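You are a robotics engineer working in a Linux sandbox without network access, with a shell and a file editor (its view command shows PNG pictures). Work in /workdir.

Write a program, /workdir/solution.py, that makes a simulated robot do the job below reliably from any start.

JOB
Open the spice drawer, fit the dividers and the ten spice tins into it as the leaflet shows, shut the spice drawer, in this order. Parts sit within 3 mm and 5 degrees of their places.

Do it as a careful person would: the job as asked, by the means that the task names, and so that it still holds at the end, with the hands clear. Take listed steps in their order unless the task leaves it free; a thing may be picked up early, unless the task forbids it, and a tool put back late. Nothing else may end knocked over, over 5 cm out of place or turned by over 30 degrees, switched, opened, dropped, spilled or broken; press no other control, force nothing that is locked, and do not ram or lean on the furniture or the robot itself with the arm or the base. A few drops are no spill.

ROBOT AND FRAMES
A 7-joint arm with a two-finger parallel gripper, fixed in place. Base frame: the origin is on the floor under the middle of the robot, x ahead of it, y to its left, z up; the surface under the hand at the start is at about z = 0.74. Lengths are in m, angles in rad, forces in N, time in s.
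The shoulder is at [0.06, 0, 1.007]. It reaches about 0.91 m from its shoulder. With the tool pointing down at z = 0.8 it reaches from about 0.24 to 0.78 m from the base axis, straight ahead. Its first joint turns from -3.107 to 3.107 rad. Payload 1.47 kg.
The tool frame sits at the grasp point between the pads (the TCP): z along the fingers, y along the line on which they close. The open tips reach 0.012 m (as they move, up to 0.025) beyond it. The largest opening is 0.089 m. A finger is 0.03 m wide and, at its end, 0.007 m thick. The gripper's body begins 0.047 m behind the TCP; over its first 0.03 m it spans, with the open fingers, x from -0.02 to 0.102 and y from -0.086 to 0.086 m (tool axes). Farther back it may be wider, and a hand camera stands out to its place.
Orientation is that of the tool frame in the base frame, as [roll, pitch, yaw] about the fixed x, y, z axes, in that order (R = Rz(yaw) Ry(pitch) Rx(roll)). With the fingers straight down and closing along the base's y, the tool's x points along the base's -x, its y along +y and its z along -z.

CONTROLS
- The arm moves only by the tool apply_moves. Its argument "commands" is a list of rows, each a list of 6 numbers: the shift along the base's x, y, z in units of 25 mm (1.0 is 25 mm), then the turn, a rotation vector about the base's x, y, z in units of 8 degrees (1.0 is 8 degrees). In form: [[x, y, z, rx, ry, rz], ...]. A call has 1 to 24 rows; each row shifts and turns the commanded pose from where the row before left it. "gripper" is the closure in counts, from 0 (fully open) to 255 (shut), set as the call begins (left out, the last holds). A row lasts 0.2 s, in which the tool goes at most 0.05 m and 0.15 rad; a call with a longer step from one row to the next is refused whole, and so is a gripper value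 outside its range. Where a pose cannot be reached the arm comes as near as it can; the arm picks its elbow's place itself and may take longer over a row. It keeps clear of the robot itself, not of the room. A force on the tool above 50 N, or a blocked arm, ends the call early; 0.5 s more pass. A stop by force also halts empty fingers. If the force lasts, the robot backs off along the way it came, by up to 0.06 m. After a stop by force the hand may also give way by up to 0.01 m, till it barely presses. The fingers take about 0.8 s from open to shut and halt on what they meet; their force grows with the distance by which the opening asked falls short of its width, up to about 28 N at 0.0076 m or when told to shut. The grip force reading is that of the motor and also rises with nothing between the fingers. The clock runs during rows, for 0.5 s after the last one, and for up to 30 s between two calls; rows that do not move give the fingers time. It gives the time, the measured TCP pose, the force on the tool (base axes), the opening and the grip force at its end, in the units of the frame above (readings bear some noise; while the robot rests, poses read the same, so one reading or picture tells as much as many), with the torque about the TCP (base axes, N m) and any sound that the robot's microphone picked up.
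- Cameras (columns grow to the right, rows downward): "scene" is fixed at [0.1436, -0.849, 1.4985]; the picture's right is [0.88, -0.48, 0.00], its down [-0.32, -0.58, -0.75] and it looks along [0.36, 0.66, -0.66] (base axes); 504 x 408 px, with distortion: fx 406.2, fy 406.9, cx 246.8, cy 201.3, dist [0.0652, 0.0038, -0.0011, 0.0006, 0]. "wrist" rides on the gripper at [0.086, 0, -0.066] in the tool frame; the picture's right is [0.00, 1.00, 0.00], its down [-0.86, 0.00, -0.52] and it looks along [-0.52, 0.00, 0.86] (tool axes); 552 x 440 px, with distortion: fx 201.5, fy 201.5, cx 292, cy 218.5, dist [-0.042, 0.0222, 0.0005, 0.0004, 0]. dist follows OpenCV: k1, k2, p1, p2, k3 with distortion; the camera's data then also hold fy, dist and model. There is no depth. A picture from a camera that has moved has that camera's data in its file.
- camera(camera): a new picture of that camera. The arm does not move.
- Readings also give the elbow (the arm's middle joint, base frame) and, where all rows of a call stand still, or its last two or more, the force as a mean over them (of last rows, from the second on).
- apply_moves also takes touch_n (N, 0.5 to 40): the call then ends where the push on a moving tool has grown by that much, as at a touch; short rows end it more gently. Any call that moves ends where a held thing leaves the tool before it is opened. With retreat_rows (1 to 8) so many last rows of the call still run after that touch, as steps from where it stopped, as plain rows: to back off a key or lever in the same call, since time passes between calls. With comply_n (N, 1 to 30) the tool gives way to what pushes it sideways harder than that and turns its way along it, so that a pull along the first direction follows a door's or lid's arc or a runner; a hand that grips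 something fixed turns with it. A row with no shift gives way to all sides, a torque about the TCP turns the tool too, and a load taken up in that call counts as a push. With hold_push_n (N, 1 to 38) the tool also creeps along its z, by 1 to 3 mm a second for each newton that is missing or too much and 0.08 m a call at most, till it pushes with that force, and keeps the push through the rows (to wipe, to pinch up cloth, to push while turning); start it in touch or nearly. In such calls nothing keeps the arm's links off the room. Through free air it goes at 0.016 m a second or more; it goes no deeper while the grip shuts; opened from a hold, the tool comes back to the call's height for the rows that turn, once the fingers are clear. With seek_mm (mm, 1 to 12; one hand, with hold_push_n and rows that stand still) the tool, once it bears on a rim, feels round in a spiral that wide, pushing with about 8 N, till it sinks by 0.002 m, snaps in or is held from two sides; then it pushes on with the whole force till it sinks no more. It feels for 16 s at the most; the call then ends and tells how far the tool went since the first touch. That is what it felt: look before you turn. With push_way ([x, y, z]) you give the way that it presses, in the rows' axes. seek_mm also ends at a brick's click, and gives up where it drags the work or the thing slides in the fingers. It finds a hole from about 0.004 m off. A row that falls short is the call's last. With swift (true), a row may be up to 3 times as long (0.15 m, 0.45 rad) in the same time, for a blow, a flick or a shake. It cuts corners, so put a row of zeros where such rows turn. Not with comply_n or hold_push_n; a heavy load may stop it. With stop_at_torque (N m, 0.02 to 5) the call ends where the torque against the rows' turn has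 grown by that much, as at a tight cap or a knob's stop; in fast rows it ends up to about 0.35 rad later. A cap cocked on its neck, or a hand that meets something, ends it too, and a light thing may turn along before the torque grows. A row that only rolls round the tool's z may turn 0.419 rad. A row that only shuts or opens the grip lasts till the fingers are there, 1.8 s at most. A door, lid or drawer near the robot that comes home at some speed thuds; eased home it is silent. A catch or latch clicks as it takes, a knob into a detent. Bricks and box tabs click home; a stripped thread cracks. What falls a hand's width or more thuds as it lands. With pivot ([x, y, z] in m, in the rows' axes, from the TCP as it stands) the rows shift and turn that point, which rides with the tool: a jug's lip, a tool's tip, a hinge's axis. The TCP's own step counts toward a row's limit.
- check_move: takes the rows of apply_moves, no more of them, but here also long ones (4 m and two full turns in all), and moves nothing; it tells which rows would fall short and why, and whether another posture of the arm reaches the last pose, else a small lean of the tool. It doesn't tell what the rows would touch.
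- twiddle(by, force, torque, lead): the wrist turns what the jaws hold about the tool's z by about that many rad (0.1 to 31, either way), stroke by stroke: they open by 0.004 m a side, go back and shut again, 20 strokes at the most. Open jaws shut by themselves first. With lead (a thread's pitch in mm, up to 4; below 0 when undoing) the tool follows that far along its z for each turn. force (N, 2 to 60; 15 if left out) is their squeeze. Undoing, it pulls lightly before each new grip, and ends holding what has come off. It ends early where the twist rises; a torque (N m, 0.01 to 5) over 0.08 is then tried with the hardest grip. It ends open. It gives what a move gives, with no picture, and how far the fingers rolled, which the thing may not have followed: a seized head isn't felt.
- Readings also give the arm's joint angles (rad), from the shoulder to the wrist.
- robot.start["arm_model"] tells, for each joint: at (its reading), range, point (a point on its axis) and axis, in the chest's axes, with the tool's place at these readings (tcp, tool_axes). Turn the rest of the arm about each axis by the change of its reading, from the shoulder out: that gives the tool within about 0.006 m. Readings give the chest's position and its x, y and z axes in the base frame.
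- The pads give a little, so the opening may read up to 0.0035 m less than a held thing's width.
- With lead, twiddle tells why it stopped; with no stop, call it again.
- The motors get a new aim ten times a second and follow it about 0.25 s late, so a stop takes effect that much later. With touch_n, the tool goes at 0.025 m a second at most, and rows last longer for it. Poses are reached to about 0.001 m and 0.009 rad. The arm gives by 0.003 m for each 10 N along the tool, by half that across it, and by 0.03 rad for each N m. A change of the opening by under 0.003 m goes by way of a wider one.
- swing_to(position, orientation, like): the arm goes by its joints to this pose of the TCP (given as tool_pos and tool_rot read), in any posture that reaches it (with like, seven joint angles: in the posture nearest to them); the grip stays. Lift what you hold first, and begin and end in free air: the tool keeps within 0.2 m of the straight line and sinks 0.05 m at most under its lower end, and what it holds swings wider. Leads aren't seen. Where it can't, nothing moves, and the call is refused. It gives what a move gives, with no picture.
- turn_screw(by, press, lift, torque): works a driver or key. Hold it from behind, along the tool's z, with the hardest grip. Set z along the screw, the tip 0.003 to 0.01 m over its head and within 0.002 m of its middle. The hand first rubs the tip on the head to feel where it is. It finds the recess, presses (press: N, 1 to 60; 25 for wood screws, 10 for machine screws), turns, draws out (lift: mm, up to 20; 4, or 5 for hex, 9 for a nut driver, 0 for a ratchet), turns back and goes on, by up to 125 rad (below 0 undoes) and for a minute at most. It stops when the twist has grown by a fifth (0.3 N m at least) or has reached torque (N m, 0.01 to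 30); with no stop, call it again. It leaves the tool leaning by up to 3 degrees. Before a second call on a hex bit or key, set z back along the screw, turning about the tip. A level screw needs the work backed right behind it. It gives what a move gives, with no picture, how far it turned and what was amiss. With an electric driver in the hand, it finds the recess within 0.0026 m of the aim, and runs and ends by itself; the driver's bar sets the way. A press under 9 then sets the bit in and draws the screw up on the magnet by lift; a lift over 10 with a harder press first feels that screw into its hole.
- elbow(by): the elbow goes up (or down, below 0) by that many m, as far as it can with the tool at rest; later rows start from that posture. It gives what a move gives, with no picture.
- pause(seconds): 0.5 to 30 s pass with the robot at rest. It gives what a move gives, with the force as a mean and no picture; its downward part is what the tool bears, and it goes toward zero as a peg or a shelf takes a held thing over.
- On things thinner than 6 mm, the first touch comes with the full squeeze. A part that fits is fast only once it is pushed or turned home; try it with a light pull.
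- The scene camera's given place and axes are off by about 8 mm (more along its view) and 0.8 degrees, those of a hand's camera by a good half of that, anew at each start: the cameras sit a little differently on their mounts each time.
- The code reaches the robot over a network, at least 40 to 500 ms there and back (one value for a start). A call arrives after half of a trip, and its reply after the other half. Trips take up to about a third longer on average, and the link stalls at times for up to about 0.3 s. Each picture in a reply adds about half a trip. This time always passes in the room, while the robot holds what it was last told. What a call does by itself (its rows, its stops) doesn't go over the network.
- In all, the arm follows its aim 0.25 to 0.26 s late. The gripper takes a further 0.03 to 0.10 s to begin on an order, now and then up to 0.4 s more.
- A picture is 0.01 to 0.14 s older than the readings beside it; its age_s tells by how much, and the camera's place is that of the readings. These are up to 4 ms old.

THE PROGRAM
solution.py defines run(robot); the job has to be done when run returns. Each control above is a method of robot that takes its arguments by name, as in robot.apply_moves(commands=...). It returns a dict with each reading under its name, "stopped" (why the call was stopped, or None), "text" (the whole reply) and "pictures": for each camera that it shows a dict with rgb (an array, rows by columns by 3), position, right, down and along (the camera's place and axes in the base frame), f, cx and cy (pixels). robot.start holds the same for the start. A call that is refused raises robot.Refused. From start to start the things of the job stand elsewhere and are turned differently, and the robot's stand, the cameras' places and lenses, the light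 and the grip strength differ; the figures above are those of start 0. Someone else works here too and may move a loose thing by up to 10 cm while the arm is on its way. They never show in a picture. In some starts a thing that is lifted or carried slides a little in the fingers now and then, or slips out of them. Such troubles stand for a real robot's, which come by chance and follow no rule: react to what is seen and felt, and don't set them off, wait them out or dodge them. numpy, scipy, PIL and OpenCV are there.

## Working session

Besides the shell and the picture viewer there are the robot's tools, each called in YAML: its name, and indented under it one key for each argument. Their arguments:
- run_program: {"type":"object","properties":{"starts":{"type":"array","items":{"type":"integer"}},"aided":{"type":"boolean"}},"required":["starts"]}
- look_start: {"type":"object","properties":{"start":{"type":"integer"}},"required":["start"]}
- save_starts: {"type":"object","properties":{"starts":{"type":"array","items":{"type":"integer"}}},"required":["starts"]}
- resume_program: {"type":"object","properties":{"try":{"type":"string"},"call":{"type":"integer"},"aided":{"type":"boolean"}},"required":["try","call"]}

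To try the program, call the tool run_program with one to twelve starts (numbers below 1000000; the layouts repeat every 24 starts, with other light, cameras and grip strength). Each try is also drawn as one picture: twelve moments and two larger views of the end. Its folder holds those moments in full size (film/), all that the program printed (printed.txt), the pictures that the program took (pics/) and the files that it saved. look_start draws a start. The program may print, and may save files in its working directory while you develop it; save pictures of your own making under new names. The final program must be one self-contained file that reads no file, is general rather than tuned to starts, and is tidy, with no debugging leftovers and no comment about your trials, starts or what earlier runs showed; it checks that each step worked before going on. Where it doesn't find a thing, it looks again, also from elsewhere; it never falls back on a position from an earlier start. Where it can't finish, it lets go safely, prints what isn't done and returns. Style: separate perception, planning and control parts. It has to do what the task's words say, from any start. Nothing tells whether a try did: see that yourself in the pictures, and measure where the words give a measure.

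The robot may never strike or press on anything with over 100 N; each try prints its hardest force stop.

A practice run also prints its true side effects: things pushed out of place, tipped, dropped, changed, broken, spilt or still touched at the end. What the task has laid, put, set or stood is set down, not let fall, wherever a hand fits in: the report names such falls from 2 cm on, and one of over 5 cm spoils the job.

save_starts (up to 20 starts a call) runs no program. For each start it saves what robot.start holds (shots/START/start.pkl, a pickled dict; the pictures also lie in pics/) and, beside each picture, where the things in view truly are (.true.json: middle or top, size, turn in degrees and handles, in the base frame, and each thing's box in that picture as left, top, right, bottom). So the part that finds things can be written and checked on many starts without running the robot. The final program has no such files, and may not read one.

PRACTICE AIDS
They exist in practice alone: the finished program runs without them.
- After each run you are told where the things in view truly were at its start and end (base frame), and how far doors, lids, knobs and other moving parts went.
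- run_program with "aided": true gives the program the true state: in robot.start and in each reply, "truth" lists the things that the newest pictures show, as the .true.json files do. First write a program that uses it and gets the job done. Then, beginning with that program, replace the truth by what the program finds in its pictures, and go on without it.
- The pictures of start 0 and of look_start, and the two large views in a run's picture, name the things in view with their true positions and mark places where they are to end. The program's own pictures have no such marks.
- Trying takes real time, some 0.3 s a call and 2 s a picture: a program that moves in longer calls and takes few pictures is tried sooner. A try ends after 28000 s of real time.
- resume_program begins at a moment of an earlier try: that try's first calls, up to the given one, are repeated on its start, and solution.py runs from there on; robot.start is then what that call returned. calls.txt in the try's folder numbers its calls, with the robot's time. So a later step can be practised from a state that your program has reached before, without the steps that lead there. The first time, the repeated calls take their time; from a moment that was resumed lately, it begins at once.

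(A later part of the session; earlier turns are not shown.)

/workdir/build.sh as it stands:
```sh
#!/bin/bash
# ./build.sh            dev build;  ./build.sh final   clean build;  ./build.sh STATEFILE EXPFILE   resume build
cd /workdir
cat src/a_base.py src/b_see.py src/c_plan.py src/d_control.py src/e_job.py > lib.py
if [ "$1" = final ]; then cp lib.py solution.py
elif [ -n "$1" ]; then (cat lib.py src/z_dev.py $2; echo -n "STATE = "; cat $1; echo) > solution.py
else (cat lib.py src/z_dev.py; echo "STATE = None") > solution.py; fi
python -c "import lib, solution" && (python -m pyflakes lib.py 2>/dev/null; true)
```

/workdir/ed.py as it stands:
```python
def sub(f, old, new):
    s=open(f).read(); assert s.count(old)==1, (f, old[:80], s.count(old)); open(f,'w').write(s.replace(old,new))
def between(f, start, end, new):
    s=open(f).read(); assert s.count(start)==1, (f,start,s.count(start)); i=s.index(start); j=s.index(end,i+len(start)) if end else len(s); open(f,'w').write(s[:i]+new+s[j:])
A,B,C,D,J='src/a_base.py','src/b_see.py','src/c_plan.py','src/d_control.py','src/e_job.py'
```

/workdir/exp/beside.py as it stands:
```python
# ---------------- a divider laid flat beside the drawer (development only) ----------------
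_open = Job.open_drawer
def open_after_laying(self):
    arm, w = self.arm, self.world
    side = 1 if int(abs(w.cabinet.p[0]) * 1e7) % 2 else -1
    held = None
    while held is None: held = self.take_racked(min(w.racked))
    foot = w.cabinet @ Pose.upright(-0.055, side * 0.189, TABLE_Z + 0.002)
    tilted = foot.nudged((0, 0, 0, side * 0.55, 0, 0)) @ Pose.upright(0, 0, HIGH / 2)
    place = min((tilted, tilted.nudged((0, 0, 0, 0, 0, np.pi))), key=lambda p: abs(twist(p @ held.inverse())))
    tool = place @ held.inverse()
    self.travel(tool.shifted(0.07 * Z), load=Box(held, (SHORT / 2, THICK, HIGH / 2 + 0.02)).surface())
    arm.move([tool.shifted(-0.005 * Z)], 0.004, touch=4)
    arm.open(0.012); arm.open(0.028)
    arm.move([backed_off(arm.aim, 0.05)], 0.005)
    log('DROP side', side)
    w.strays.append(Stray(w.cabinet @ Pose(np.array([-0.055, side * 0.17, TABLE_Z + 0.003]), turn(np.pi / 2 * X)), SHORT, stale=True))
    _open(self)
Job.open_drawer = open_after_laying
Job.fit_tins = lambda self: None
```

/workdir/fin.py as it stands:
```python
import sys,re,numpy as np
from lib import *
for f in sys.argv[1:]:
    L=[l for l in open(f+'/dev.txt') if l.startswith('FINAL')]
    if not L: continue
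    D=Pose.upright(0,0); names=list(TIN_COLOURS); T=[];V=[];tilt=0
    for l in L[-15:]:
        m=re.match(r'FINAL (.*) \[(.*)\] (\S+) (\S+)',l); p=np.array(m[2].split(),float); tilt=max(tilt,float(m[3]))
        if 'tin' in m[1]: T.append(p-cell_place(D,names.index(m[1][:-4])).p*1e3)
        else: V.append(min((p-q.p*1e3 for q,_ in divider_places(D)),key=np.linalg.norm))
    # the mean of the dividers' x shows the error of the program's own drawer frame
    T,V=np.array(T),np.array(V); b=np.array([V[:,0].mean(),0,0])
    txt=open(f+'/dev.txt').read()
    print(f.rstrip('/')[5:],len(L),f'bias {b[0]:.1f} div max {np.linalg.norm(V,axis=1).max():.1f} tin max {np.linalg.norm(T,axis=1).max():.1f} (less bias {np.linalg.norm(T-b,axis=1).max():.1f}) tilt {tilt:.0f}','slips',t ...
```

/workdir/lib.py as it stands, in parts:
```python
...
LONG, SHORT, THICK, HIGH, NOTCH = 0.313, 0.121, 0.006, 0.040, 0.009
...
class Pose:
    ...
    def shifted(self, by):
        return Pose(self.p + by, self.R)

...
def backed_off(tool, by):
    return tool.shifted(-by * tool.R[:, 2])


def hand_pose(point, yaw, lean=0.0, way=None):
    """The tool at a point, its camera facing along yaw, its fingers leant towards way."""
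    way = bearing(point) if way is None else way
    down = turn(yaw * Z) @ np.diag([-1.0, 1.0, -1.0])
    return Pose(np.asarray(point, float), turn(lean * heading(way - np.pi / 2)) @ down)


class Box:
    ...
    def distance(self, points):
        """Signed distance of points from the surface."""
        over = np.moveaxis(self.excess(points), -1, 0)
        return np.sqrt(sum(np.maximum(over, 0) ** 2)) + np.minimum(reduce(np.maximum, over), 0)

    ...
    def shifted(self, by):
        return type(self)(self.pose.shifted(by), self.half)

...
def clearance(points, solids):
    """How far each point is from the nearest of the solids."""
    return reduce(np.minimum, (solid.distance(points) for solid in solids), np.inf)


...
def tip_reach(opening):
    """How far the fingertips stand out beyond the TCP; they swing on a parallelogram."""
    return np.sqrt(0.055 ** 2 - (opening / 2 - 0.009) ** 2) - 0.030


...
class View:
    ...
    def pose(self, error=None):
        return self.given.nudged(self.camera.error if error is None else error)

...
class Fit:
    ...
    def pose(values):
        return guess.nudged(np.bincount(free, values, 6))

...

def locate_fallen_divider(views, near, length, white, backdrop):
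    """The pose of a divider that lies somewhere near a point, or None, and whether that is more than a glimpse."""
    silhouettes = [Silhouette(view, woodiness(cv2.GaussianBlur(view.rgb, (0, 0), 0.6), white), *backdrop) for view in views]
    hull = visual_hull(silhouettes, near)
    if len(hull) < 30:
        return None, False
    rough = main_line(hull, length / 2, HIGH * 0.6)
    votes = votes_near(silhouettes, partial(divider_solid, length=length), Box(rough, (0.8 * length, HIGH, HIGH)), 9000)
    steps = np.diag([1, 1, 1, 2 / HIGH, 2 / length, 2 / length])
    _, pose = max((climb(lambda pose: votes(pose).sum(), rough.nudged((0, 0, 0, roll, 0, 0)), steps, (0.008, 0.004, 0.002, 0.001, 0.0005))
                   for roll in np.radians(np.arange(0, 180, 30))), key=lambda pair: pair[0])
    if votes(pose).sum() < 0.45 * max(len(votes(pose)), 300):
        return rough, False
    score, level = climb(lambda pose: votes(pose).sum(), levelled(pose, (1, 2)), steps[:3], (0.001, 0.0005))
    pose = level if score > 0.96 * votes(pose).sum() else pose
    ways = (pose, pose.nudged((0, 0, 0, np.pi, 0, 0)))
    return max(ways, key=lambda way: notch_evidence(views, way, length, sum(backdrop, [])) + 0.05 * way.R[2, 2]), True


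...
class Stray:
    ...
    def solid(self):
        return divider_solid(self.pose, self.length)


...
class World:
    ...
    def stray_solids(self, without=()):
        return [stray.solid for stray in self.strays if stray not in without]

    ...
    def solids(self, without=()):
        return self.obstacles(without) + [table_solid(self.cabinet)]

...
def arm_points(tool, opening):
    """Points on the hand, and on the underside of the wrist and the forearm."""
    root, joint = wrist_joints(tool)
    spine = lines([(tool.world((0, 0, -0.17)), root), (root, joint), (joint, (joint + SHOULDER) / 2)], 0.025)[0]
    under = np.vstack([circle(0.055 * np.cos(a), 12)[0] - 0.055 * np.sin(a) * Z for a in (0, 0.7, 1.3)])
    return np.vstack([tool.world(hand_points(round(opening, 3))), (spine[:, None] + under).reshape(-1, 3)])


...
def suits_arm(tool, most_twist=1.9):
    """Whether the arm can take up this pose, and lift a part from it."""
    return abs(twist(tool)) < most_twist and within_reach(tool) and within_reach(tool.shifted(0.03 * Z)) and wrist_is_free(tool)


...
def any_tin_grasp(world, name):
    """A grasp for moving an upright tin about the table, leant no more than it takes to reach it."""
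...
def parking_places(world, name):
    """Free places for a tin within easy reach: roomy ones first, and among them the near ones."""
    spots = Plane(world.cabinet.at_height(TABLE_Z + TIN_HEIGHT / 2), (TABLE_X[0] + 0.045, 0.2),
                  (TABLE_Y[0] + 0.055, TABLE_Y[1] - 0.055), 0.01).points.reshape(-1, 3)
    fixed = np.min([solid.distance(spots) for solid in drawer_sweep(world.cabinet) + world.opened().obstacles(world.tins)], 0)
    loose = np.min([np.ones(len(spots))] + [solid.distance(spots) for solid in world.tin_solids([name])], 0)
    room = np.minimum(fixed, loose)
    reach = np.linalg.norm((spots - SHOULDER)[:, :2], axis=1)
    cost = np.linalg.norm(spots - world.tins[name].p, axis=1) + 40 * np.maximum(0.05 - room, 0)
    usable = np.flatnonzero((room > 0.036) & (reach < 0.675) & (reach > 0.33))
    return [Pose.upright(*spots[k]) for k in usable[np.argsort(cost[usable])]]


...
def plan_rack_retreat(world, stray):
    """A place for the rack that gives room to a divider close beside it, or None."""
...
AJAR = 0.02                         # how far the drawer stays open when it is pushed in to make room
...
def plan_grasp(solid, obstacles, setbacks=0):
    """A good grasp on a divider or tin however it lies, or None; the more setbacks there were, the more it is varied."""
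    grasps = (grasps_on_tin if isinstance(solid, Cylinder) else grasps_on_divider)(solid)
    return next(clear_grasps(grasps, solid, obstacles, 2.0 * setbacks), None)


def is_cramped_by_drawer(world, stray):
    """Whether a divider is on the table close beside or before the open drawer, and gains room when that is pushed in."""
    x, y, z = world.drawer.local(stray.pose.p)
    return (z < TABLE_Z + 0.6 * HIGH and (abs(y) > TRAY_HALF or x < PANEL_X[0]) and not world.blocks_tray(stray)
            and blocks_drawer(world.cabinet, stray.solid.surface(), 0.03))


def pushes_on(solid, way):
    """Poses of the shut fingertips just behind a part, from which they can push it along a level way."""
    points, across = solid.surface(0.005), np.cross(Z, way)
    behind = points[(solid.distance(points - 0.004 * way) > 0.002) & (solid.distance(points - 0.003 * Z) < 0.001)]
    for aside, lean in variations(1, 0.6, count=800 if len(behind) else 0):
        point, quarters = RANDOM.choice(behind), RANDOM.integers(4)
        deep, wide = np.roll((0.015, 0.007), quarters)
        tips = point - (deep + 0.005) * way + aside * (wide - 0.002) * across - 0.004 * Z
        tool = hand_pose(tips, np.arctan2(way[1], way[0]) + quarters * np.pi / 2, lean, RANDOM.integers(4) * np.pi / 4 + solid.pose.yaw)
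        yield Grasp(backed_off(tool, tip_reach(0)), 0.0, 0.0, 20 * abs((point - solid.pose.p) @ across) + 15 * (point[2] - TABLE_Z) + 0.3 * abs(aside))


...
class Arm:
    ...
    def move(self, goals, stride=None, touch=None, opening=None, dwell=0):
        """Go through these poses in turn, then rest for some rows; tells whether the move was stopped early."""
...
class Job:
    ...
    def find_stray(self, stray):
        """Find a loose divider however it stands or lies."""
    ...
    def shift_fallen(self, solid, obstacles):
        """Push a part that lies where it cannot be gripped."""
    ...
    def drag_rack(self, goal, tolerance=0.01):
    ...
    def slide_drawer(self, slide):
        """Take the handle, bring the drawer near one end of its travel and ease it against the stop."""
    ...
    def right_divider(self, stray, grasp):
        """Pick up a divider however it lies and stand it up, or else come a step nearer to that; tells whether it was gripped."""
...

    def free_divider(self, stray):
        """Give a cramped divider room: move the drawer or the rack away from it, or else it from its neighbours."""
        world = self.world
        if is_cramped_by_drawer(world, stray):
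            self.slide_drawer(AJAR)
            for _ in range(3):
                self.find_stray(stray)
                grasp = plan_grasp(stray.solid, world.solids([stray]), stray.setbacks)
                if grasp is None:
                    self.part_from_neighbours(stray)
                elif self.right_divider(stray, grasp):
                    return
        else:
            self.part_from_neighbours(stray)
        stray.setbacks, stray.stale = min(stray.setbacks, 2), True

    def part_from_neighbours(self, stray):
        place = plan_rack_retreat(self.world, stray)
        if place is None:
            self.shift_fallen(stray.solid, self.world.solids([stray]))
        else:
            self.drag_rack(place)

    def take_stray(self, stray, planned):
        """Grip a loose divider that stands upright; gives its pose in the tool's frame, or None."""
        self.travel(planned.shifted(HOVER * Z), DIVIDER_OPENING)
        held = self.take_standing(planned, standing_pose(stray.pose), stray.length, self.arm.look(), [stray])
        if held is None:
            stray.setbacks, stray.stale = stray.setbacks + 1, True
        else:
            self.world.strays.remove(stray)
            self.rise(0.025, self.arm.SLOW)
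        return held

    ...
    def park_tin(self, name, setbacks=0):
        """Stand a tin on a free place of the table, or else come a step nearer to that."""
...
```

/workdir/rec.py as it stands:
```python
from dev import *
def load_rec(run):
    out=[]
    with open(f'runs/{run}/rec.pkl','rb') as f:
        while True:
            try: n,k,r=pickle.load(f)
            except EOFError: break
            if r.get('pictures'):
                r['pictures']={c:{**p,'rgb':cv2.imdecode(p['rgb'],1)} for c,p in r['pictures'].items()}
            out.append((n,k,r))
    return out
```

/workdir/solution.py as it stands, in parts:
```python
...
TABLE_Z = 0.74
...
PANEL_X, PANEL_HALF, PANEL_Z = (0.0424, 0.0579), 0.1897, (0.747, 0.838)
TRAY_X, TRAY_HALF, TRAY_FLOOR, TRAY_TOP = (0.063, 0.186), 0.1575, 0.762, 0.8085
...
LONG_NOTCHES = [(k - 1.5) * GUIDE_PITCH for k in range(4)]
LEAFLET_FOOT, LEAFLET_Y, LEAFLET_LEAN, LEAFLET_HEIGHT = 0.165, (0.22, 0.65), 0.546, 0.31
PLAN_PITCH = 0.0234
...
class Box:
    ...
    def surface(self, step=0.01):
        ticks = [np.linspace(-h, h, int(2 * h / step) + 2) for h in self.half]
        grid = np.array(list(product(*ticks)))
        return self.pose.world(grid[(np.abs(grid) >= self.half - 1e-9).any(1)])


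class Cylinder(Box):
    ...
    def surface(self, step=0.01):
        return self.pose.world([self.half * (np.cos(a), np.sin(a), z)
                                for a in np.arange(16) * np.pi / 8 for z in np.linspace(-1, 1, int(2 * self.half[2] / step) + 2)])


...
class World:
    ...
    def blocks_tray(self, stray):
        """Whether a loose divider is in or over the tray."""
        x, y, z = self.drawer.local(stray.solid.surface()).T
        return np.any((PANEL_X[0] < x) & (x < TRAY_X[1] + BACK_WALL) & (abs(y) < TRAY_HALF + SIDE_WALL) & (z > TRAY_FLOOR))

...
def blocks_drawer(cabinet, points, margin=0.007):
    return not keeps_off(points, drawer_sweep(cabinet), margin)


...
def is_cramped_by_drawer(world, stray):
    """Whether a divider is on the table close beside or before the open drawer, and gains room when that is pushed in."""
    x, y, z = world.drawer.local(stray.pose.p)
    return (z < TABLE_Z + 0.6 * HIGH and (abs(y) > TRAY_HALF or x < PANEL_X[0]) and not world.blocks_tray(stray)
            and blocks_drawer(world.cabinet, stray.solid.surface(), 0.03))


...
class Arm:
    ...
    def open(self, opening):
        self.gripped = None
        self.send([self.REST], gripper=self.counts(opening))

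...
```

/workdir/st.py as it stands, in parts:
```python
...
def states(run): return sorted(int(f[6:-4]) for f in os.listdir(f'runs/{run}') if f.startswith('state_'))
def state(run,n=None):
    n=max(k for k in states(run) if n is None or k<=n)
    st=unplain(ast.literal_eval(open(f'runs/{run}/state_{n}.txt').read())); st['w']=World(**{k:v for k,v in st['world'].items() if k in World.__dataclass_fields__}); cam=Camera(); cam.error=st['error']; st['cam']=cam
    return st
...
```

```bash
cd /workdir; tail -5 runs/023_start177/dev.txt | sed 's/  */ /g' | cut -c1-220; for s in 178; do echo "== $s"; grep -n "free_divider\|slide_drawer\|drag_rack\|locate_fallen_div\|plan_grasp\|plan_push\|< grip_fallen\|DROP\|< reach_in\|> turn_up\|> rest_div" runs/023_start$s/dev.txt | sed 's/  */ /g; s/locate_fallen_divider/LFD/' | cut -c1-170 | sed -n '11,40p'; done
```

```text
 < take_racked P[31.8 -0.8 24. ]y-180.0
 #72 t154 to [ 88.1 576. 849.2] err [1.2 0.8 0.5] [ 0. 0.1 -0.2] F[-0.3, 0.22, -0.07] T[0.02, 0.05, -0.02] w5.7 q3 0.66 q7 0.19 short divider in tool [31.7 0.1 24.1] tilt 31 
 #74 t160 to [ 88.1 576. 774.2] err [0.4 0.9 4. ] [ 0. 0.1 -0.2] F[0.18, -0.15, 0.02] T[0.0, -0.02, -0.01] w16.1 q3 0.64 q7 0.13 
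> withdraw #74
 #75 t162 to [ 88.5 576.9 1030. ] err [-3.7 1.2 0.5] [-0. -0.1 -0.1] F[0.5, 0.6, -0.1] T[0.04, 0.05, -0.03] w16.1 q3 0.68 q7 0.38 
== 178
560: = LFD True P[ 500.9 -251.1 755.2]y0.3 z-row [ 3.1 -24.7 96.8] err[ -1.1 -11.1 12.2] true [(0.0, 90, [0.74, 0.746])] (8.1s)
568: = LFD True P[621.6 1.1 878.4]y-89.8 z-row [-2.1 -7.6 99.7] err[-0.4 0.1 4.4] true [(-90.0, 0, [0.854, 0.894])] (7.6s)
572: > slide_drawer 0.1750 #395
582: = plan_grasp None (2.8s)
623: = LFD True P[ 503.7 -249.5 759.5]y0.0 z-row [ 2.4 -31.7 94.8] err[ 1.7 -9.5 16.5] true [(0.0, 90, [0.74, 0.746])] (7.1s)
632: = plan_grasp None (2.8s)
633: > free_divider SP[ 503.7 -249.5 759.5]y0.0 #436
634: > slide_drawer 0.0200 #436
650: = LFD True P[ 501.7 -238.9 740.9]y0.9 z-row [ 0. -100. -0.] err[-0.3 1.1 -2.1] true [(0.0, 90, [0.74, 0.746])] (8.0s)
651: = plan_grasp None (6.5s)
654: = plan_push None None (4.5s)
662: = LFD True P[ 501.8 -238.8 740.5]y0.9 z-row [ 0. -100. 0.] err[-0.2 1.2 -2.5] true [(0.0, 90, [0.74, 0.746])] (7.5s)
663: = plan_grasp None (6.8s)
666: = plan_push None None (4.5s)
674: = LFD True P[ 502.1 -238.9 741. ]y0.8 z-row [ -0. -100. 0.] err[ 0.1 1.1 -2. ] true [(0.0, 90, [0.74, 0.746])] (7.9s)
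675: = plan_grasp None (6.0s)
678: = plan_push None None (4.1s)
688: = LFD True P[ 501.5 -238.8 740.8]y1.0 z-row [ 0. -100. 0.] err[-0.5 1.2 -2.2] true [(0.0, 90, [0.74, 0.746])] (9.0s)
692: > slide_drawer 0.1750 #480
702: = plan_grasp None (2.3s)
703: > free_divider SP[ 501.5 -238.8 740.8]y1.0 #488
704: > slide_drawer 0.0200 #488
720: = LFD True P[ 501.4 -238.9 741. ]y0.8 z-row [ 0. -100. 0.] err[-0.6 1.1 -2. ] true [(0.0, 90, [0.74, 0.746])] (7.5s)
721: = plan_grasp None (6.7s)
724: = plan_push None None (4.2s)
732: = LFD True P[ 501.7 -238.8 740.6]y0.9 z-row [ 0. -100. -0.] err[-0.3 1.2 -2.4] true [(0.0, 90, [0.74, 0.746])] (7.7s)
733: = plan_grasp None (6.5s)
736: = plan_push None None (4.4s)
744: = LFD True P[ 502.2 -238.6 740.9]y1.0 z-row [ -0. -100. -0.] err[ 0.2 1.4 -2.1] true [(0.0, 90, [0.74, 0.746])] (8.2s)
745: = plan_grasp None (7.1s)
```

```bash
cd /workdir && cat > t82.py <<'EOF'
from st import *
np.set_printoptions(suppress=True,precision=1,linewidth=200)
run='023_start178'; print(states(run)); st=state(run,470); w=st['w']; print(st['n'],w.slide,[ (s.pose.p*1e3,s.length) for s in w.strays])
print({k:np.round(v.p*1e3).tolist() for k,v in w.tins.items()})
s=w.strays[0]; solids=w.solids([s])
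for yaw in (0,np.pi):
  for dx in (-0.03,-0.015,0,0.015):
    tool=hand_pose(s.pose.p+dx*X+(0.003-0.002+tip_reach(HIGH))*Z,yaw)
    out=[]
    for by in (0,0.012,0.03,0.06):
        P=arm_points(backed_off(tool,by),0.046); d=[o.distance(P).min() for o in solids]; k=int(np.argmin(d)); out.append(f'{d[k]*1e3:.1f}@{k}')
    print(yaw,dx,suits_arm(tool,2.5),out, solids[k].pose.p*1e3)
EOF
python t82.py
```

```text
[23, 38, 49, 60, 64, 75, 83, 100, 106, 117, 123, 129, 156, 207, 229, 241, 255, 267, 377, 385, 422, 436, 444, 452, 460, 468, 488, 496, 504, 512, 520, 540, 548, 556, 564, 572, 592, 600, 608, 616, 624, 644, 652, 660, 668, 676, 696, 704, 712, 720, 728, 748, 757, 765]
468 0.024080560859128474 [(array([ 502.1, -238.9,  741. ]), 0.121)]
{'curry': [526.0, -479.0, 770.0], 'mint': [587.0, -401.0, 770.0], 'pepper': [489.0, -556.0, 770.0], 'poppy seed': [336.0, -241.0, 770.0], 'turmeric': [447.0, -310.0, 770.0], 'salt': [536.0, 170.0, 770.0], 'sumac': [363.0, -514.0, 770.0], 'cinnamon': [423.0, -388.0, 770.0], 'paprika': [371.0, -309.0, 770.0], 'basil': [580.0, -323.0, 770.0]}
0 -0.03 False ['-6.4@25', '3.1@25', '11.2@25', '19.5@25'] [ 447.5 -310.1  770. ]
0 -0.015 False ['2.8@25', '5.9@25', '14.8@25', '23.1@1'] [531.8 -69.7 798. ]
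0 0 False ['2.8@31', '4.9@1', '7.5@1', '8.5@1'] [531.8 -69.7 798. ]
0 0.015 False ['-4.1@1', '-4.1@1', '-3.8@1', '3.2@1'] [531.8 -69.7 798. ]
3.141592653589793 -0.03 True ['-6.4@25', '-0.7@2', '4.9@2', '19.5@25'] [ 447.5 -310.1  770. ]
3.141592653589793 -0.015 True ['-6.8@2', '-6.8@2', '4.9@2', '19.9@0'] [701.9 -69.5 797. ]
3.141592653589793 0 True ['-9.0@0', '-9.0@0', '-9.0@0', '8.5@1'] [531.8 -69.7 798. ]
3.141592653589793 0.015 True ['-24.0@0', '-24.0@0', '-11.1@0', '3.2@1'] [531.8 -69.7 798. ]
```

```bash
cd /workdir && python - <<'EOF'
from ed import *
sub(C, "    usable = np.flatnonzero((room > 0.036) & (reach < 0.675) & (reach > 0.33))\n",
       "    usable = np.flatnonzero((room > 0.036) & (reach < 0.675) & (reach > 0.33) & (clearance(spots, world.stray_solids()) > 0.12))\n")
sub(C, "def pushes_on(solid, way):", '''def crowding_tin(world, stray):
    """The tin nearest to a divider that could be gripped but for the tins round it, or None."""
    gaps = {name: stray.solid.distance(pose.p) for name, pose in world.tins.items()}
    near = sorted((name for name in gaps if gaps[name] < 0.1), key=gaps.get)
    return near[0] if near and plan_grasp(stray.solid, world.solids([stray, *near])) else None


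def pushes_on(solid, way):''')
between(J, "    def free_divider", "    def take_stray", '''    def free_divider(self, stray):
        """Give a cramped divider room, and pick it up at once if the drawer has to be pushed in for that."""
        world = self.world
        if is_cramped_by_drawer(world, stray):
            self.slide_drawer(AJAR)
            for _ in range(4):
                self.find_stray(stray)
                grasp = plan_grasp(stray.solid, world.solids([stray]), stray.setbacks)
                if grasp is None:
                    self.part_from_neighbours(stray)
                elif self.right_divider(stray, grasp):
                    return
        else:
            self.part_from_neighbours(stray)
        stray.setbacks, stray.stale = min(stray.setbacks, 2), True

    def part_from_neighbours(self, stray):
        """Move the rack or a tin away from a divider, or else the divider itself."""
        world = self.world
        place, tin = plan_rack_retreat(world, stray), crowding_tin(world, stray)
        if place is not None:
            self.drag_rack(place)
        elif tin is not None:
            self.park_tin(tin)
        else:
            self.shift_fallen(stray.solid, world.solids([stray]))

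''')
sub('exp/beside.py', """    arm.move([tool.shifted(-0.005 * Z)], 0.004, touch=4)
""", """    try: arm.move([tool.shifted(-0.005 * Z)], 0.004, touch=4)
    except Slipped: pass
""")
EOF
./build.sh none.txt exp/beside.py
cat > t83.py <<'EOF'
from st import *
run='023_start178'; st=state(run,470); w=st['w']; s=w.strays[0]
n=crowding_tin(w,s); print(n, any_tin_grasp(w,n) is not None, parking_places(w,n)[0].p)
w.tins.pop(n); print(plan_grasp(s.solid,w.solids([s])) is not None, crowding_tin(w,s))
EOF
python t83.py
```

```text
turmeric True [ 0.5  -0.38  0.77]
True basil
```

run_program:
  starts: [177,178,181,182]
  aided: true

```text
start 177: the program ran to its end; ended at 200 s after 96 calls; force stops 0; side effects: none; picture: runs/024_start177/film.png
truly, at the start (base frame, m): spice drawer middle [0.331, 0.585, 0.781], slid to 0.0 (shut 0.0, open 0.175); long divider middle [-0.013, 0.733, 0.768], turned 34.0 degrees; short divider middle [0.011, 0.698, 0.768], turned 34.0 degrees; short divider middle [0.035, 0.663, 0.768], turned 34.0 degrees; short divider middle [0.058, 0.629, 0.768], turned 34.0 degrees; short divider middle [0.082, 0.594, 0.768], turned 34.0 degrees; paprika tin middle [0.562, 0.401, 0.77], turned 24.0 degrees; basil tin middle [0.255, 0.292, 0.77], turned 65.0 degrees; salt tin middle [0.513, 0.281, 0.77], turned -161.0 degrees; sumac tin middle [0.432, 0.246, 0.77], turned -140.0 degrees; curry tin middle [0.674, 0.256, 0.77], turned 128.0 degrees; poppy seed tin middle [0.659, 0.149, 0.77], turned -45.0 degrees; turmeric tin middle [0.197, 0.352, 0.77], turned 168.0 degrees; pepper tin middle [0.456, 0.117, 0.77], turned 138.0 degrees; mint tin middle [0.523, 0.045, 0.77], turned 89.0 degrees; cinnamon tin middle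 [0.186, 0.541, 0.77], turned -16.0 degrees
truly, at the end (base frame, m): spice drawer middle [0.331, 0.585, 0.781], slid to -0.0 (shut 0.0, open 0.175); long divider middle [-0.056, 0.761, 0.768], turned 46.0 degrees; short divider middle [0.035, 0.674, 0.768], turned 46.0 degrees; short divider middle [0.123, 0.538, 0.76], turned 49.0 degrees; paprika tin middle [0.562, 0.401, 0.77], turned 24.0 degrees; basil tin middle [0.288, 0.244, 0.77], turned 56.0 degrees; salt tin middle [0.513, 0.281, 0.77], turned -161.0 degrees; sumac tin middle [0.432, 0.246, 0.77], turned -140.0 degrees; curry tin middle [0.674, 0.256, 0.77], turned 128.0 degrees; poppy seed tin middle [0.659, 0.149, 0.77], turned -45.0 degrees; turmeric tin middle [0.36, 0.275, 0.77], turned 141.0 degrees; pepper tin middle [0.456, 0.117, 0.77], turned 138.0 degrees; mint tin middle [0.523, 0.045, 0.77], turned 89.0 degrees; cinnamon tin middle [-0.004, 0.523, 0.77], turned -2.0 degrees; divider rack middle [0.005, 0.703, 0.75], turned -44.0 degrees
truly, parts that move: spice drawer slides from 0 (shut) to 175 (open) mm: 0 at the start, 0 to 0 on the way, -0 at the end
Done: look over the table
Done: clear the drawer's way
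Stopped: . Not done: open the drawer; fit the dividers; fit the tins; shut the drawer; put the rack back
calls 96

start 178: the program ran to its end; ended at 951 s after 394 calls; force stops 0; side effects: none; picture: runs/024_start178/film.png
truly, at the start (base frame, m): spice drawer middle [0.648, -0.07, 0.781], slid to 0.0 (shut 0.0, open 0.175); long divider middle [0.478, 0.285, 0.768], turned -21.0 degrees; short divider middle [0.463, 0.246, 0.768], turned -21.0 degrees; short divider middle [0.448, 0.207, 0.768], turned -21.0 degrees; short divider middle [0.433, 0.167, 0.768], turned -21.0 degrees; short divider middle [0.418, 0.128, 0.768], turned -21.0 degrees; paprika tin middle [0.372, -0.308, 0.77], turned 19.0 degrees; basil tin middle [0.58, -0.324, 0.77], turned 114.0 degrees; salt tin middle [0.394, 0.001, 0.77], turned -158.0 degrees; sumac tin middle [0.365, -0.514, 0.77], turned 98.0 degrees; curry tin middle [0.618, -0.467, 0.77], turned 116.0 degrees; poppy seed tin middle [0.446, -0.093, 0.77], turned 171.0 degrees; turmeric tin middle [0.448, -0.181, 0.77], turned 48.0 degrees; pepper tin middle [0.49, -0.556, 0.77], turned 176.0 degrees; mint tin middle [0.687, -0.357, 0.77], turned 89.0 degrees; cinnamon tin middle [0.425, -0.388, 0.77], turned -99.0 degrees
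truly, at the end (base frame, m): spice drawer middle [0.648, -0.07, 0.781], slid to 0.0 (shut 0.0, open 0.175); paprika tin middle [0.372, -0.308, 0.77], turned 19.0 degrees; basil tin middle [0.58, -0.324, 0.77], turned 114.0 degrees; salt tin middle [0.536, 0.172, 0.77], turned -138.0 degrees; sumac tin middle [0.365, -0.514, 0.77], turned 98.0 degrees; curry tin middle [0.537, -0.47, 0.77], turned 112.0 degrees; poppy seed tin middle [0.337, -0.24, 0.77], turned 143.0 degrees; turmeric tin middle [0.497, -0.38, 0.77], turned -30.0 degrees; pepper tin middle [0.49, -0.556, 0.77], turned 176.0 degrees; mint tin middle [0.588, -0.401, 0.77], turned 104.0 degrees; cinnamon tin middle [0.425, -0.388, 0.77], turned -99.0 degrees; divider rack middle [0.448, 0.207, 0.75], turned -111.0 degrees; leaflet middle [0.786, 0.364, 0.873], turned -87.0 degrees
truly, parts that move: spice drawer slides from 0 (shut) to 175 (open) mm: 0 at the start, 0 to 175 on the way, 0 at the end
Done: look over the table
Done: clear the drawer's way
Done: open the drawer
Done: fit the dividers
Done: fit the tins
Done: shut the drawer
Done: put the rack back
calls 394

start 181: the program ran to its end; ended at 824 s after 377 calls; force stops 0; side effects: none; picture: runs/024_start181/film.png
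truly, at the start (base frame, m): spice drawer middle [0.598, 0.13, 0.781], slid to 0.0 (shut 0.0, open 0.175); long divider middle [0.456, 0.521, 0.768], turned -3.0 degrees; short divider middle [0.455, 0.479, 0.768], turned -3.0 degrees; short divider middle [0.453, 0.437, 0.768], turned -3.0 degrees; short divider middle [0.451, 0.395, 0.768], turned -3.0 degrees; short divider middle [0.449, 0.353, 0.768], turned -3.0 degrees; paprika tin middle [0.32, -0.045, 0.77], turned -49.0 degrees; basil tin middle [0.475, -0.059, 0.77], turned 167.0 degrees; salt tin middle [0.286, -0.133, 0.77], turned 57.0 degrees; sumac tin middle [0.465, 0.178, 0.77], turned -160.0 degrees; curry tin middle [0.352, 0.229, 0.77], turned 170.0 degrees; poppy seed tin middle [0.554, -0.239, 0.77], turned -102.0 degrees; turmeric tin middle [0.351, -0.247, 0.77], turned -41.0 degrees; pepper tin middle [0.401, -0.466, 0.77], turned -111.0 degrees; mint tin middle [0.41, -0.381, 0.77], turned 166.0 degrees; cinnamon tin middle [0.374, 0.152, 0.77], turned 85.0 degrees
truly, at the end (base frame, m): spice drawer middle [0.598, 0.13, 0.781], slid to 0.0 (shut 0.0, open 0.175); paprika tin middle [0.32, -0.045, 0.77], turned -49.0 degrees; basil tin middle [0.477, -0.111, 0.77], turned 160.0 degrees; salt tin middle [0.286, -0.133, 0.77], turned 57.0 degrees; sumac tin middle [0.564, 0.39, 0.77], turned -41.0 degrees; curry tin middle [0.335, 0.359, 0.77], turned -173.0 degrees; poppy seed tin middle [0.554, -0.239, 0.77], turned -102.0 degrees; turmeric tin middle [0.351, -0.247, 0.77], turned -41.0 degrees; mint tin middle [0.41, -0.381, 0.77], turned 166.0 degrees; cinnamon tin middle [0.287, 0.299, 0.77], turned 82.0 degrees; divider rack middle [0.453, 0.437, 0.75], turned -93.0 degrees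; leaflet middle [0.808, 0.554, 0.873], turned -87.0 degrees
truly, parts that move: spice drawer slides from 0 (shut) to 175 (open) mm: 0 at the start, 0 to 175 on the way, 0 at the end
Done: look over the table
Done: clear the drawer's way
Done: open the drawer
Done: fit the dividers
Done: fit the tins
Done: shut the drawer
Done: put the rack back
calls 377

start 182: the program ran to its end; ended at 940 s after 367 calls; force stops 0; side effects: none; picture: runs/024_start182/film.png
truly, at the start (base frame, m): spice drawer middle [0.472, 0.444, 0.781], slid to 0.0 (shut 0.0, open 0.175); long divider middle [0.037, 0.665, 0.768], turned 38.0 degrees; short divider middle [0.064, 0.632, 0.768], turned 38.0 degrees; short divider middle [0.09, 0.599, 0.768], turned 38.0 degrees; short divider middle [0.116, 0.566, 0.768], turned 38.0 degrees; short divider middle [0.142, 0.533, 0.768], turned 38.0 degrees; paprika tin middle [0.317, 0.351, 0.77], turned 163.0 degrees; basil tin middle [0.541, 0.235, 0.77], turned -82.0 degrees; salt tin middle [0.47, 0.15, 0.77], turned 3.0 degrees; sumac tin middle [0.582, 0.14, 0.77], turned -84.0 degrees; curry tin middle [0.664, 0.276, 0.77], turned 47.0 degrees; poppy seed tin middle [0.625, 0.211, 0.77], turned -64.0 degrees; turmeric tin middle [0.787, 0.211, 0.77], turned 91.0 degrees; pepper tin middle [0.375, 0.244, 0.77], turned -65.0 degrees; mint tin middle [0.548, 0.006, 0.77], turned 124.0 degrees; cinnamon tin middle [0.37, 0.136, 0.77], turned -77.0 degrees
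truly, at the end (base frame, m): spice drawer middle [0.472, 0.444, 0.781], slid to 0.0 (shut 0.0, open 0.175); paprika tin middle [0.14, 0.379, 0.77], turned -172.0 degrees; basil tin middle [0.656, 0.131, 0.77], turned -104.0 degrees; salt tin middle [0.507, 0.138, 0.77], turned -14.0 degrees; sumac tin middle [0.582, 0.14, 0.77], turned -84.0 degrees; poppy seed tin middle [0.625, 0.211, 0.77], turned -64.0 degrees; turmeric tin middle [0.705, 0.195, 0.77], turned 91.0 degrees; pepper tin middle [0.456, 0.076, 0.77], turned -77.0 degrees; mint tin middle [0.548, 0.006, 0.77], turned 124.0 degrees; cinnamon tin middle [0.387, 0.104, 0.77], turned -83.0 degrees; divider rack middle [0.091, 0.598, 0.75], turned -51.0 degrees; leaflet middle [0.285, 0.871, 0.873], turned -46.0 degrees
truly, parts that move: spice drawer slides from 0 (shut) to 175 (open) mm: 0 at the start, 0 to 175 on the way, 0 at the end
Done: look over the table
Done: clear the drawer's way
Done: open the drawer
Done: fit the dividers
Done: fit the tins
Done: shut the drawer
Done: put the rack back
calls 367
```

```bash
cd /workdir; tail -9 runs/024_start177/dev.txt | sed 's/  */ /g' | cut -c1-210; for s in 178 181 182; do echo "== $s"; grep "> free_divider\|> slide_drawer\|> drag_rack\|> park_tin\|> shift_fallen\|< grip_fallen\|DROP\|> turn_up\|> rest_div\|> leave_slipped" runs/024_start$s/dev.txt | sed -n '/DROP/,$p' | awk '{printf "%s %s; ", $2, ($2=="slide_drawer"||$2=="park_tin"||$2=="side")?$3:""}'; echo; done; python fin.py runs/024* 2>&1 | tail -4; grep FINAL runs/024_start178/dev.txt | grep divider
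```

```text
 #89 t189 to [ 44.5 622. 821.7] err [ 0.4 0.5 -0.1] [ 0. -0.1 0.1] F[1.2, -0.4, -0.4] T[0.04, -0.01, 0.01] w28.0 q3 0.49 q7 1.01 
 #90 t191 to [ 44.5 622. 791.7] err [ 0.6 0.3 -1. ] [ 0. -0.1 0.1] F[0.4, 1.4, 0.2] T[0.02, -0.02, -0.01] w28.0 q3 0.47 q7 1.02 
 < take True
 < take_standing P[30.3 -0. 23. ]y180.0
 #92 t194 to [ 44.6 622.1 816.4] err [-1. 0.8 -0.5] [ 0. -0.1 0.1] F[0.3, 0.7, 1.0] T[0.02, -0.02, -0.01] w5.9 q3 0.48 q7 1.01 short divider in tool [30.7 0.2 23. ] tilt 0 
 < take_racked P[30.3 -0. 23. ]y180.0
 #95 t199 to [323.5 342.4 848.6] err [-108.6 106.1 31.9] [8.6 9.1 0.5] F[0.25, -0.24, -0.07] T[0.01, 0.02, 0.01] w16.0 q3 0.41 q7 0.81 
> withdraw #95
 #96 t200 to [ 214.9 448.5 1030. ] err [ 1.3 -1.6 -0.1] [ 0.1 0. -0. ] F[0.9, -0.1, -0.2] T[-0.02, 0.0, -0.03] w16.0 q3 0.44 q7 0.67 
== 178
side -1; slide_drawer 0.1750; free_divider ; slide_drawer 0.0200; park_tin turmeric; grip_fallen ; rest_divider ; slide_drawer 0.1750; grip_fallen ; turn_up ; rest_divider ; slide_drawer 0.0000; drag_rack ; 
== 181
side -1; slide_drawer 0.1750; free_divider ; slide_drawer 0.0200; grip_fallen ; rest_divider ; slide_drawer 0.1750; grip_fallen ; turn_up ; rest_divider ; slide_drawer 0.0000; drag_rack ; 
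== 182
side 1; slide_drawer 0.1750; free_divider ; shift_fallen ; slide_drawer 0.1750; free_divider ; shift_fallen ; free_divider ; slide_drawer 0.0200; grip_fallen ; rest_divider ; slide_drawer 0.1750; grip_fallen ; turn_up ; rest_divider ; slide_drawer 0.0000; drag_rack ; 
024_start178 15 bias 4.4 div max 4.5 tin max 486.9 (less bias 486.9) tilt 0 slips 0 fit_tin 0 place_tin 0 insert 5 find_tin 0
024_start181 15 bias 3.9 div max 4.2 tin max 596.4 (less bias 596.6) tilt 0 slips 0 fit_tin 0 place_tin 0 insert 5 find_tin 1
024_start182 15 bias -1.3 div max 285.1 tin max 435.4 (less bias 435.9) tilt 0 slips 0 fit_tin 0 place_tin 0 insert 5 find_tin 0
FINAL long divider [128.9  -0.3 782. ] 0 -90.1
FINAL short divider [129.   96.7 782. ] 0 -0.1
FINAL short divider [129.   31.7 782. ] 0 -0.1
FINAL short divider [128.9 -31.3 782. ] 0 -0.1
FINAL short divider [128.8 -96.3 782. ] 0 -180.1
```

```bash
cd /workdir && grep FINAL runs/024_start182/dev.txt | grep divider; grep FINAL runs/024_start181/dev.txt | grep divider; grep "locate_drawer" runs/024_start178/dev.txt | tail -3 | sed 's/  */ /g'; grep -n "locate_fallen_div\|< press_home\|< insert_div\|plan_push" runs/024_start182/dev.txt | sed 's/  */ /g; s/locate_fallen_divider/LFD/' | cut -c1-150
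```

```text
FINAL long divider [127.    0.4 782. ] 0 -90.0
FINAL short divider [127.8  95.9 782. ] 0 -0.0
FINAL short divider [127.   32.9 782. ] 0 -0.0
FINAL short divider [127.7 -31.4 782. ] 0 -0.0
FINAL short divider [127.  -95.8 782. ] 0 -0.0
FINAL divider rack [102.5 378.7 750. ] 0 -96.0
FINAL long divider [128.6   0.6 782. ] 0 -90.1
FINAL short divider [128.7  96.6 782. ] 0 -0.1
FINAL short divider [128.6  32.6 782. ] 0 -0.1
FINAL short divider [128.5 -31.4 782. ] 0 -0.1
FINAL short divider [127.5 -95.4 782. ] 0 -180.1
 = locate_drawer 170.89 from 175.31 true [0.1705] (1.9s)
 = locate_drawer 170.91 from 170.89 true [0.1705] (0.2s)
 = locate_drawer 0.18 from 0.00 true [0.0] (0.1s)
202: = LFD True P[248.6 462. 741.8]y43.7 z-row [ 9.5 98.5 -14.5] err[ 0.6 -0. -1.2] true [(43.0, 90, [0.74, 0.746])] (9.1s)
231: < insert_divider True
238: < press_home True
269: < insert_divider True
278: = LFD True P[248.4 462.5 740.9]y43.9 z-row [ 8.2 95.3 -29. ] err[ 0.4 0.5 -2.1] true [(43.0, 90, [0.74, 0.746])] (6.9s)
284: < press_home True
321: < insert_divider True
330: = LFD True P[238.2 470. 750.1]y38.8 z-row [ 21.1 -34.6 -91.4] err[-9.8 8. 7.1] true [(43.0, 90, [0.74, 0.746])] (8.0s)
336: < press_home True
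371: < insert_divider True
380: = LFD True P[237.7 470.5 744.5]y36.9 z-row [ 20.1 -48.4 -85.2] err[-10.3 8.5 1.5] true [(43.0, 90, [0.74, 0.746])] (7.9s)
386: < press_home True
394: = plan_push None None (11.9s)
402: = LFD True P[238.4 472. 741.3]y36.3 z-row [ 13.6 -64.5 -75.2] err[-9.6 10. -1.7] true [(43.0, 90, [0.74, 0.746])] (7.9s)
423: = plan_push None None (7.2s)
431: = LFD True P[239.9 471.1 741.3]y36.6 z-row [ 8.2 -80.6 -58.6] err[-8.1 9.1 -1.7] true [(43.0, 90, [0.74, 0.746])] (9.1s)
451: = LFD True P[248.7 462.2 740.4]y42.6 z-row [ 0. 100. -0.] err[ 0.7 0.2 -2.6] true [(43.0, 90, [0.74, 0.746])] (7.5s)
477: = LFD True P[470.8 411.1 857.6]y134.8 z-row [ 1.7 98. 19.9] err[0.8 0.1 0.6] true [(135.0, 90, [0.854, 0.86])] (7.0s)
528: = LFD True P[469.6 410.3 875. ]y134.7 z-row [ 4.1 11.8 99.2] err[ 0.6 -0.7 1. ] true [(135.0, 0, [0.854, 0.894])] (7.9s)
554: < insert_divider True
561: < press_home True
```

```bash
cd /workdir && python - <<'EOF'
from ed import *
sub(C, """    return (z < TABLE_Z + 0.6 * HIGH and (abs(y) > TRAY_HALF or x < PANEL_X[0]) and not world.blocks_tray(stray)
            and blocks_drawer(world.cabinet, stray.solid.surface(), 0.03))
""", """    return z < TABLE_Z + 0.6 * HIGH and (abs(y) > TRAY_HALF or x < PANEL_X[0]) and blocks_drawer(world.cabinet, stray.solid.surface(), 0.03)
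""")
EOF
./build.sh final && cp solution.py final_025.py && cp -r src src_025 && wc -l solution.py && md5sum solution.py
echo "--- file access / leftovers:"; grep -n -i "open(['\"]\|pickle\|imwrite\|truth\|debug\|trial\|TODO\|start [0-9]\|import os\|import time" solution.py
echo "--- prints:"; grep -n "print(" solution.py
echo "--- unused names:"; python - <<'EOF'
import ast,re
src=open('/workdir/solution.py').read(); tree=ast.parse(src)
names={n.name for n in ast.walk(tree) if isinstance(n,(ast.FunctionDef,ast.ClassDef))}
names|={t.id for n in tree.body if isinstance(n,ast.Assign) for tt in n.targets for t in ast.walk(tt) if isinstance(t,ast.Name)}
names|={a.asname or a.name for n in tree.body if isinstance(n,(ast.Import,ast.ImportFrom)) for a in n.names}
print([n for n in sorted(names) if len(re.findall(r'\b'+n+r'\b',src))<2 and not n.startswith('__')])
EOF
```

```text
2498 solution.py
1e4a1cb6f4c7452fe3e7786fd0ccc6ec  solution.py
--- file access / leftovers:
--- prints:
2495:            print("Done:", steps.pop(0)[0])
2497:        print(f"Stopped: {trouble}. Not done:", "; ".join(step for step, _ in steps))
--- unused names:
['LEAFLET_HEIGHT', 'run']
```

```bash
cd /workdir && python - <<'EOF'
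from ed import *
sub(A, "LEAFLET_FOOT, LEAFLET_Y, LEAFLET_LEAN, LEAFLET_HEIGHT = 0.165, (0.22, 0.65), 0.546, 0.31", "LEAFLET_FOOT, LEAFLET_Y, LEAFLET_LEAN = 0.165, (0.22, 0.65), 0.546")
EOF
./build.sh final && cp solution.py final_025.py && rm -rf src_025 && cp -r src src_025 && md5sum solution.py
```

```text
198a4f0444a8a817749ddcabb6fb66f6  solution.py
```

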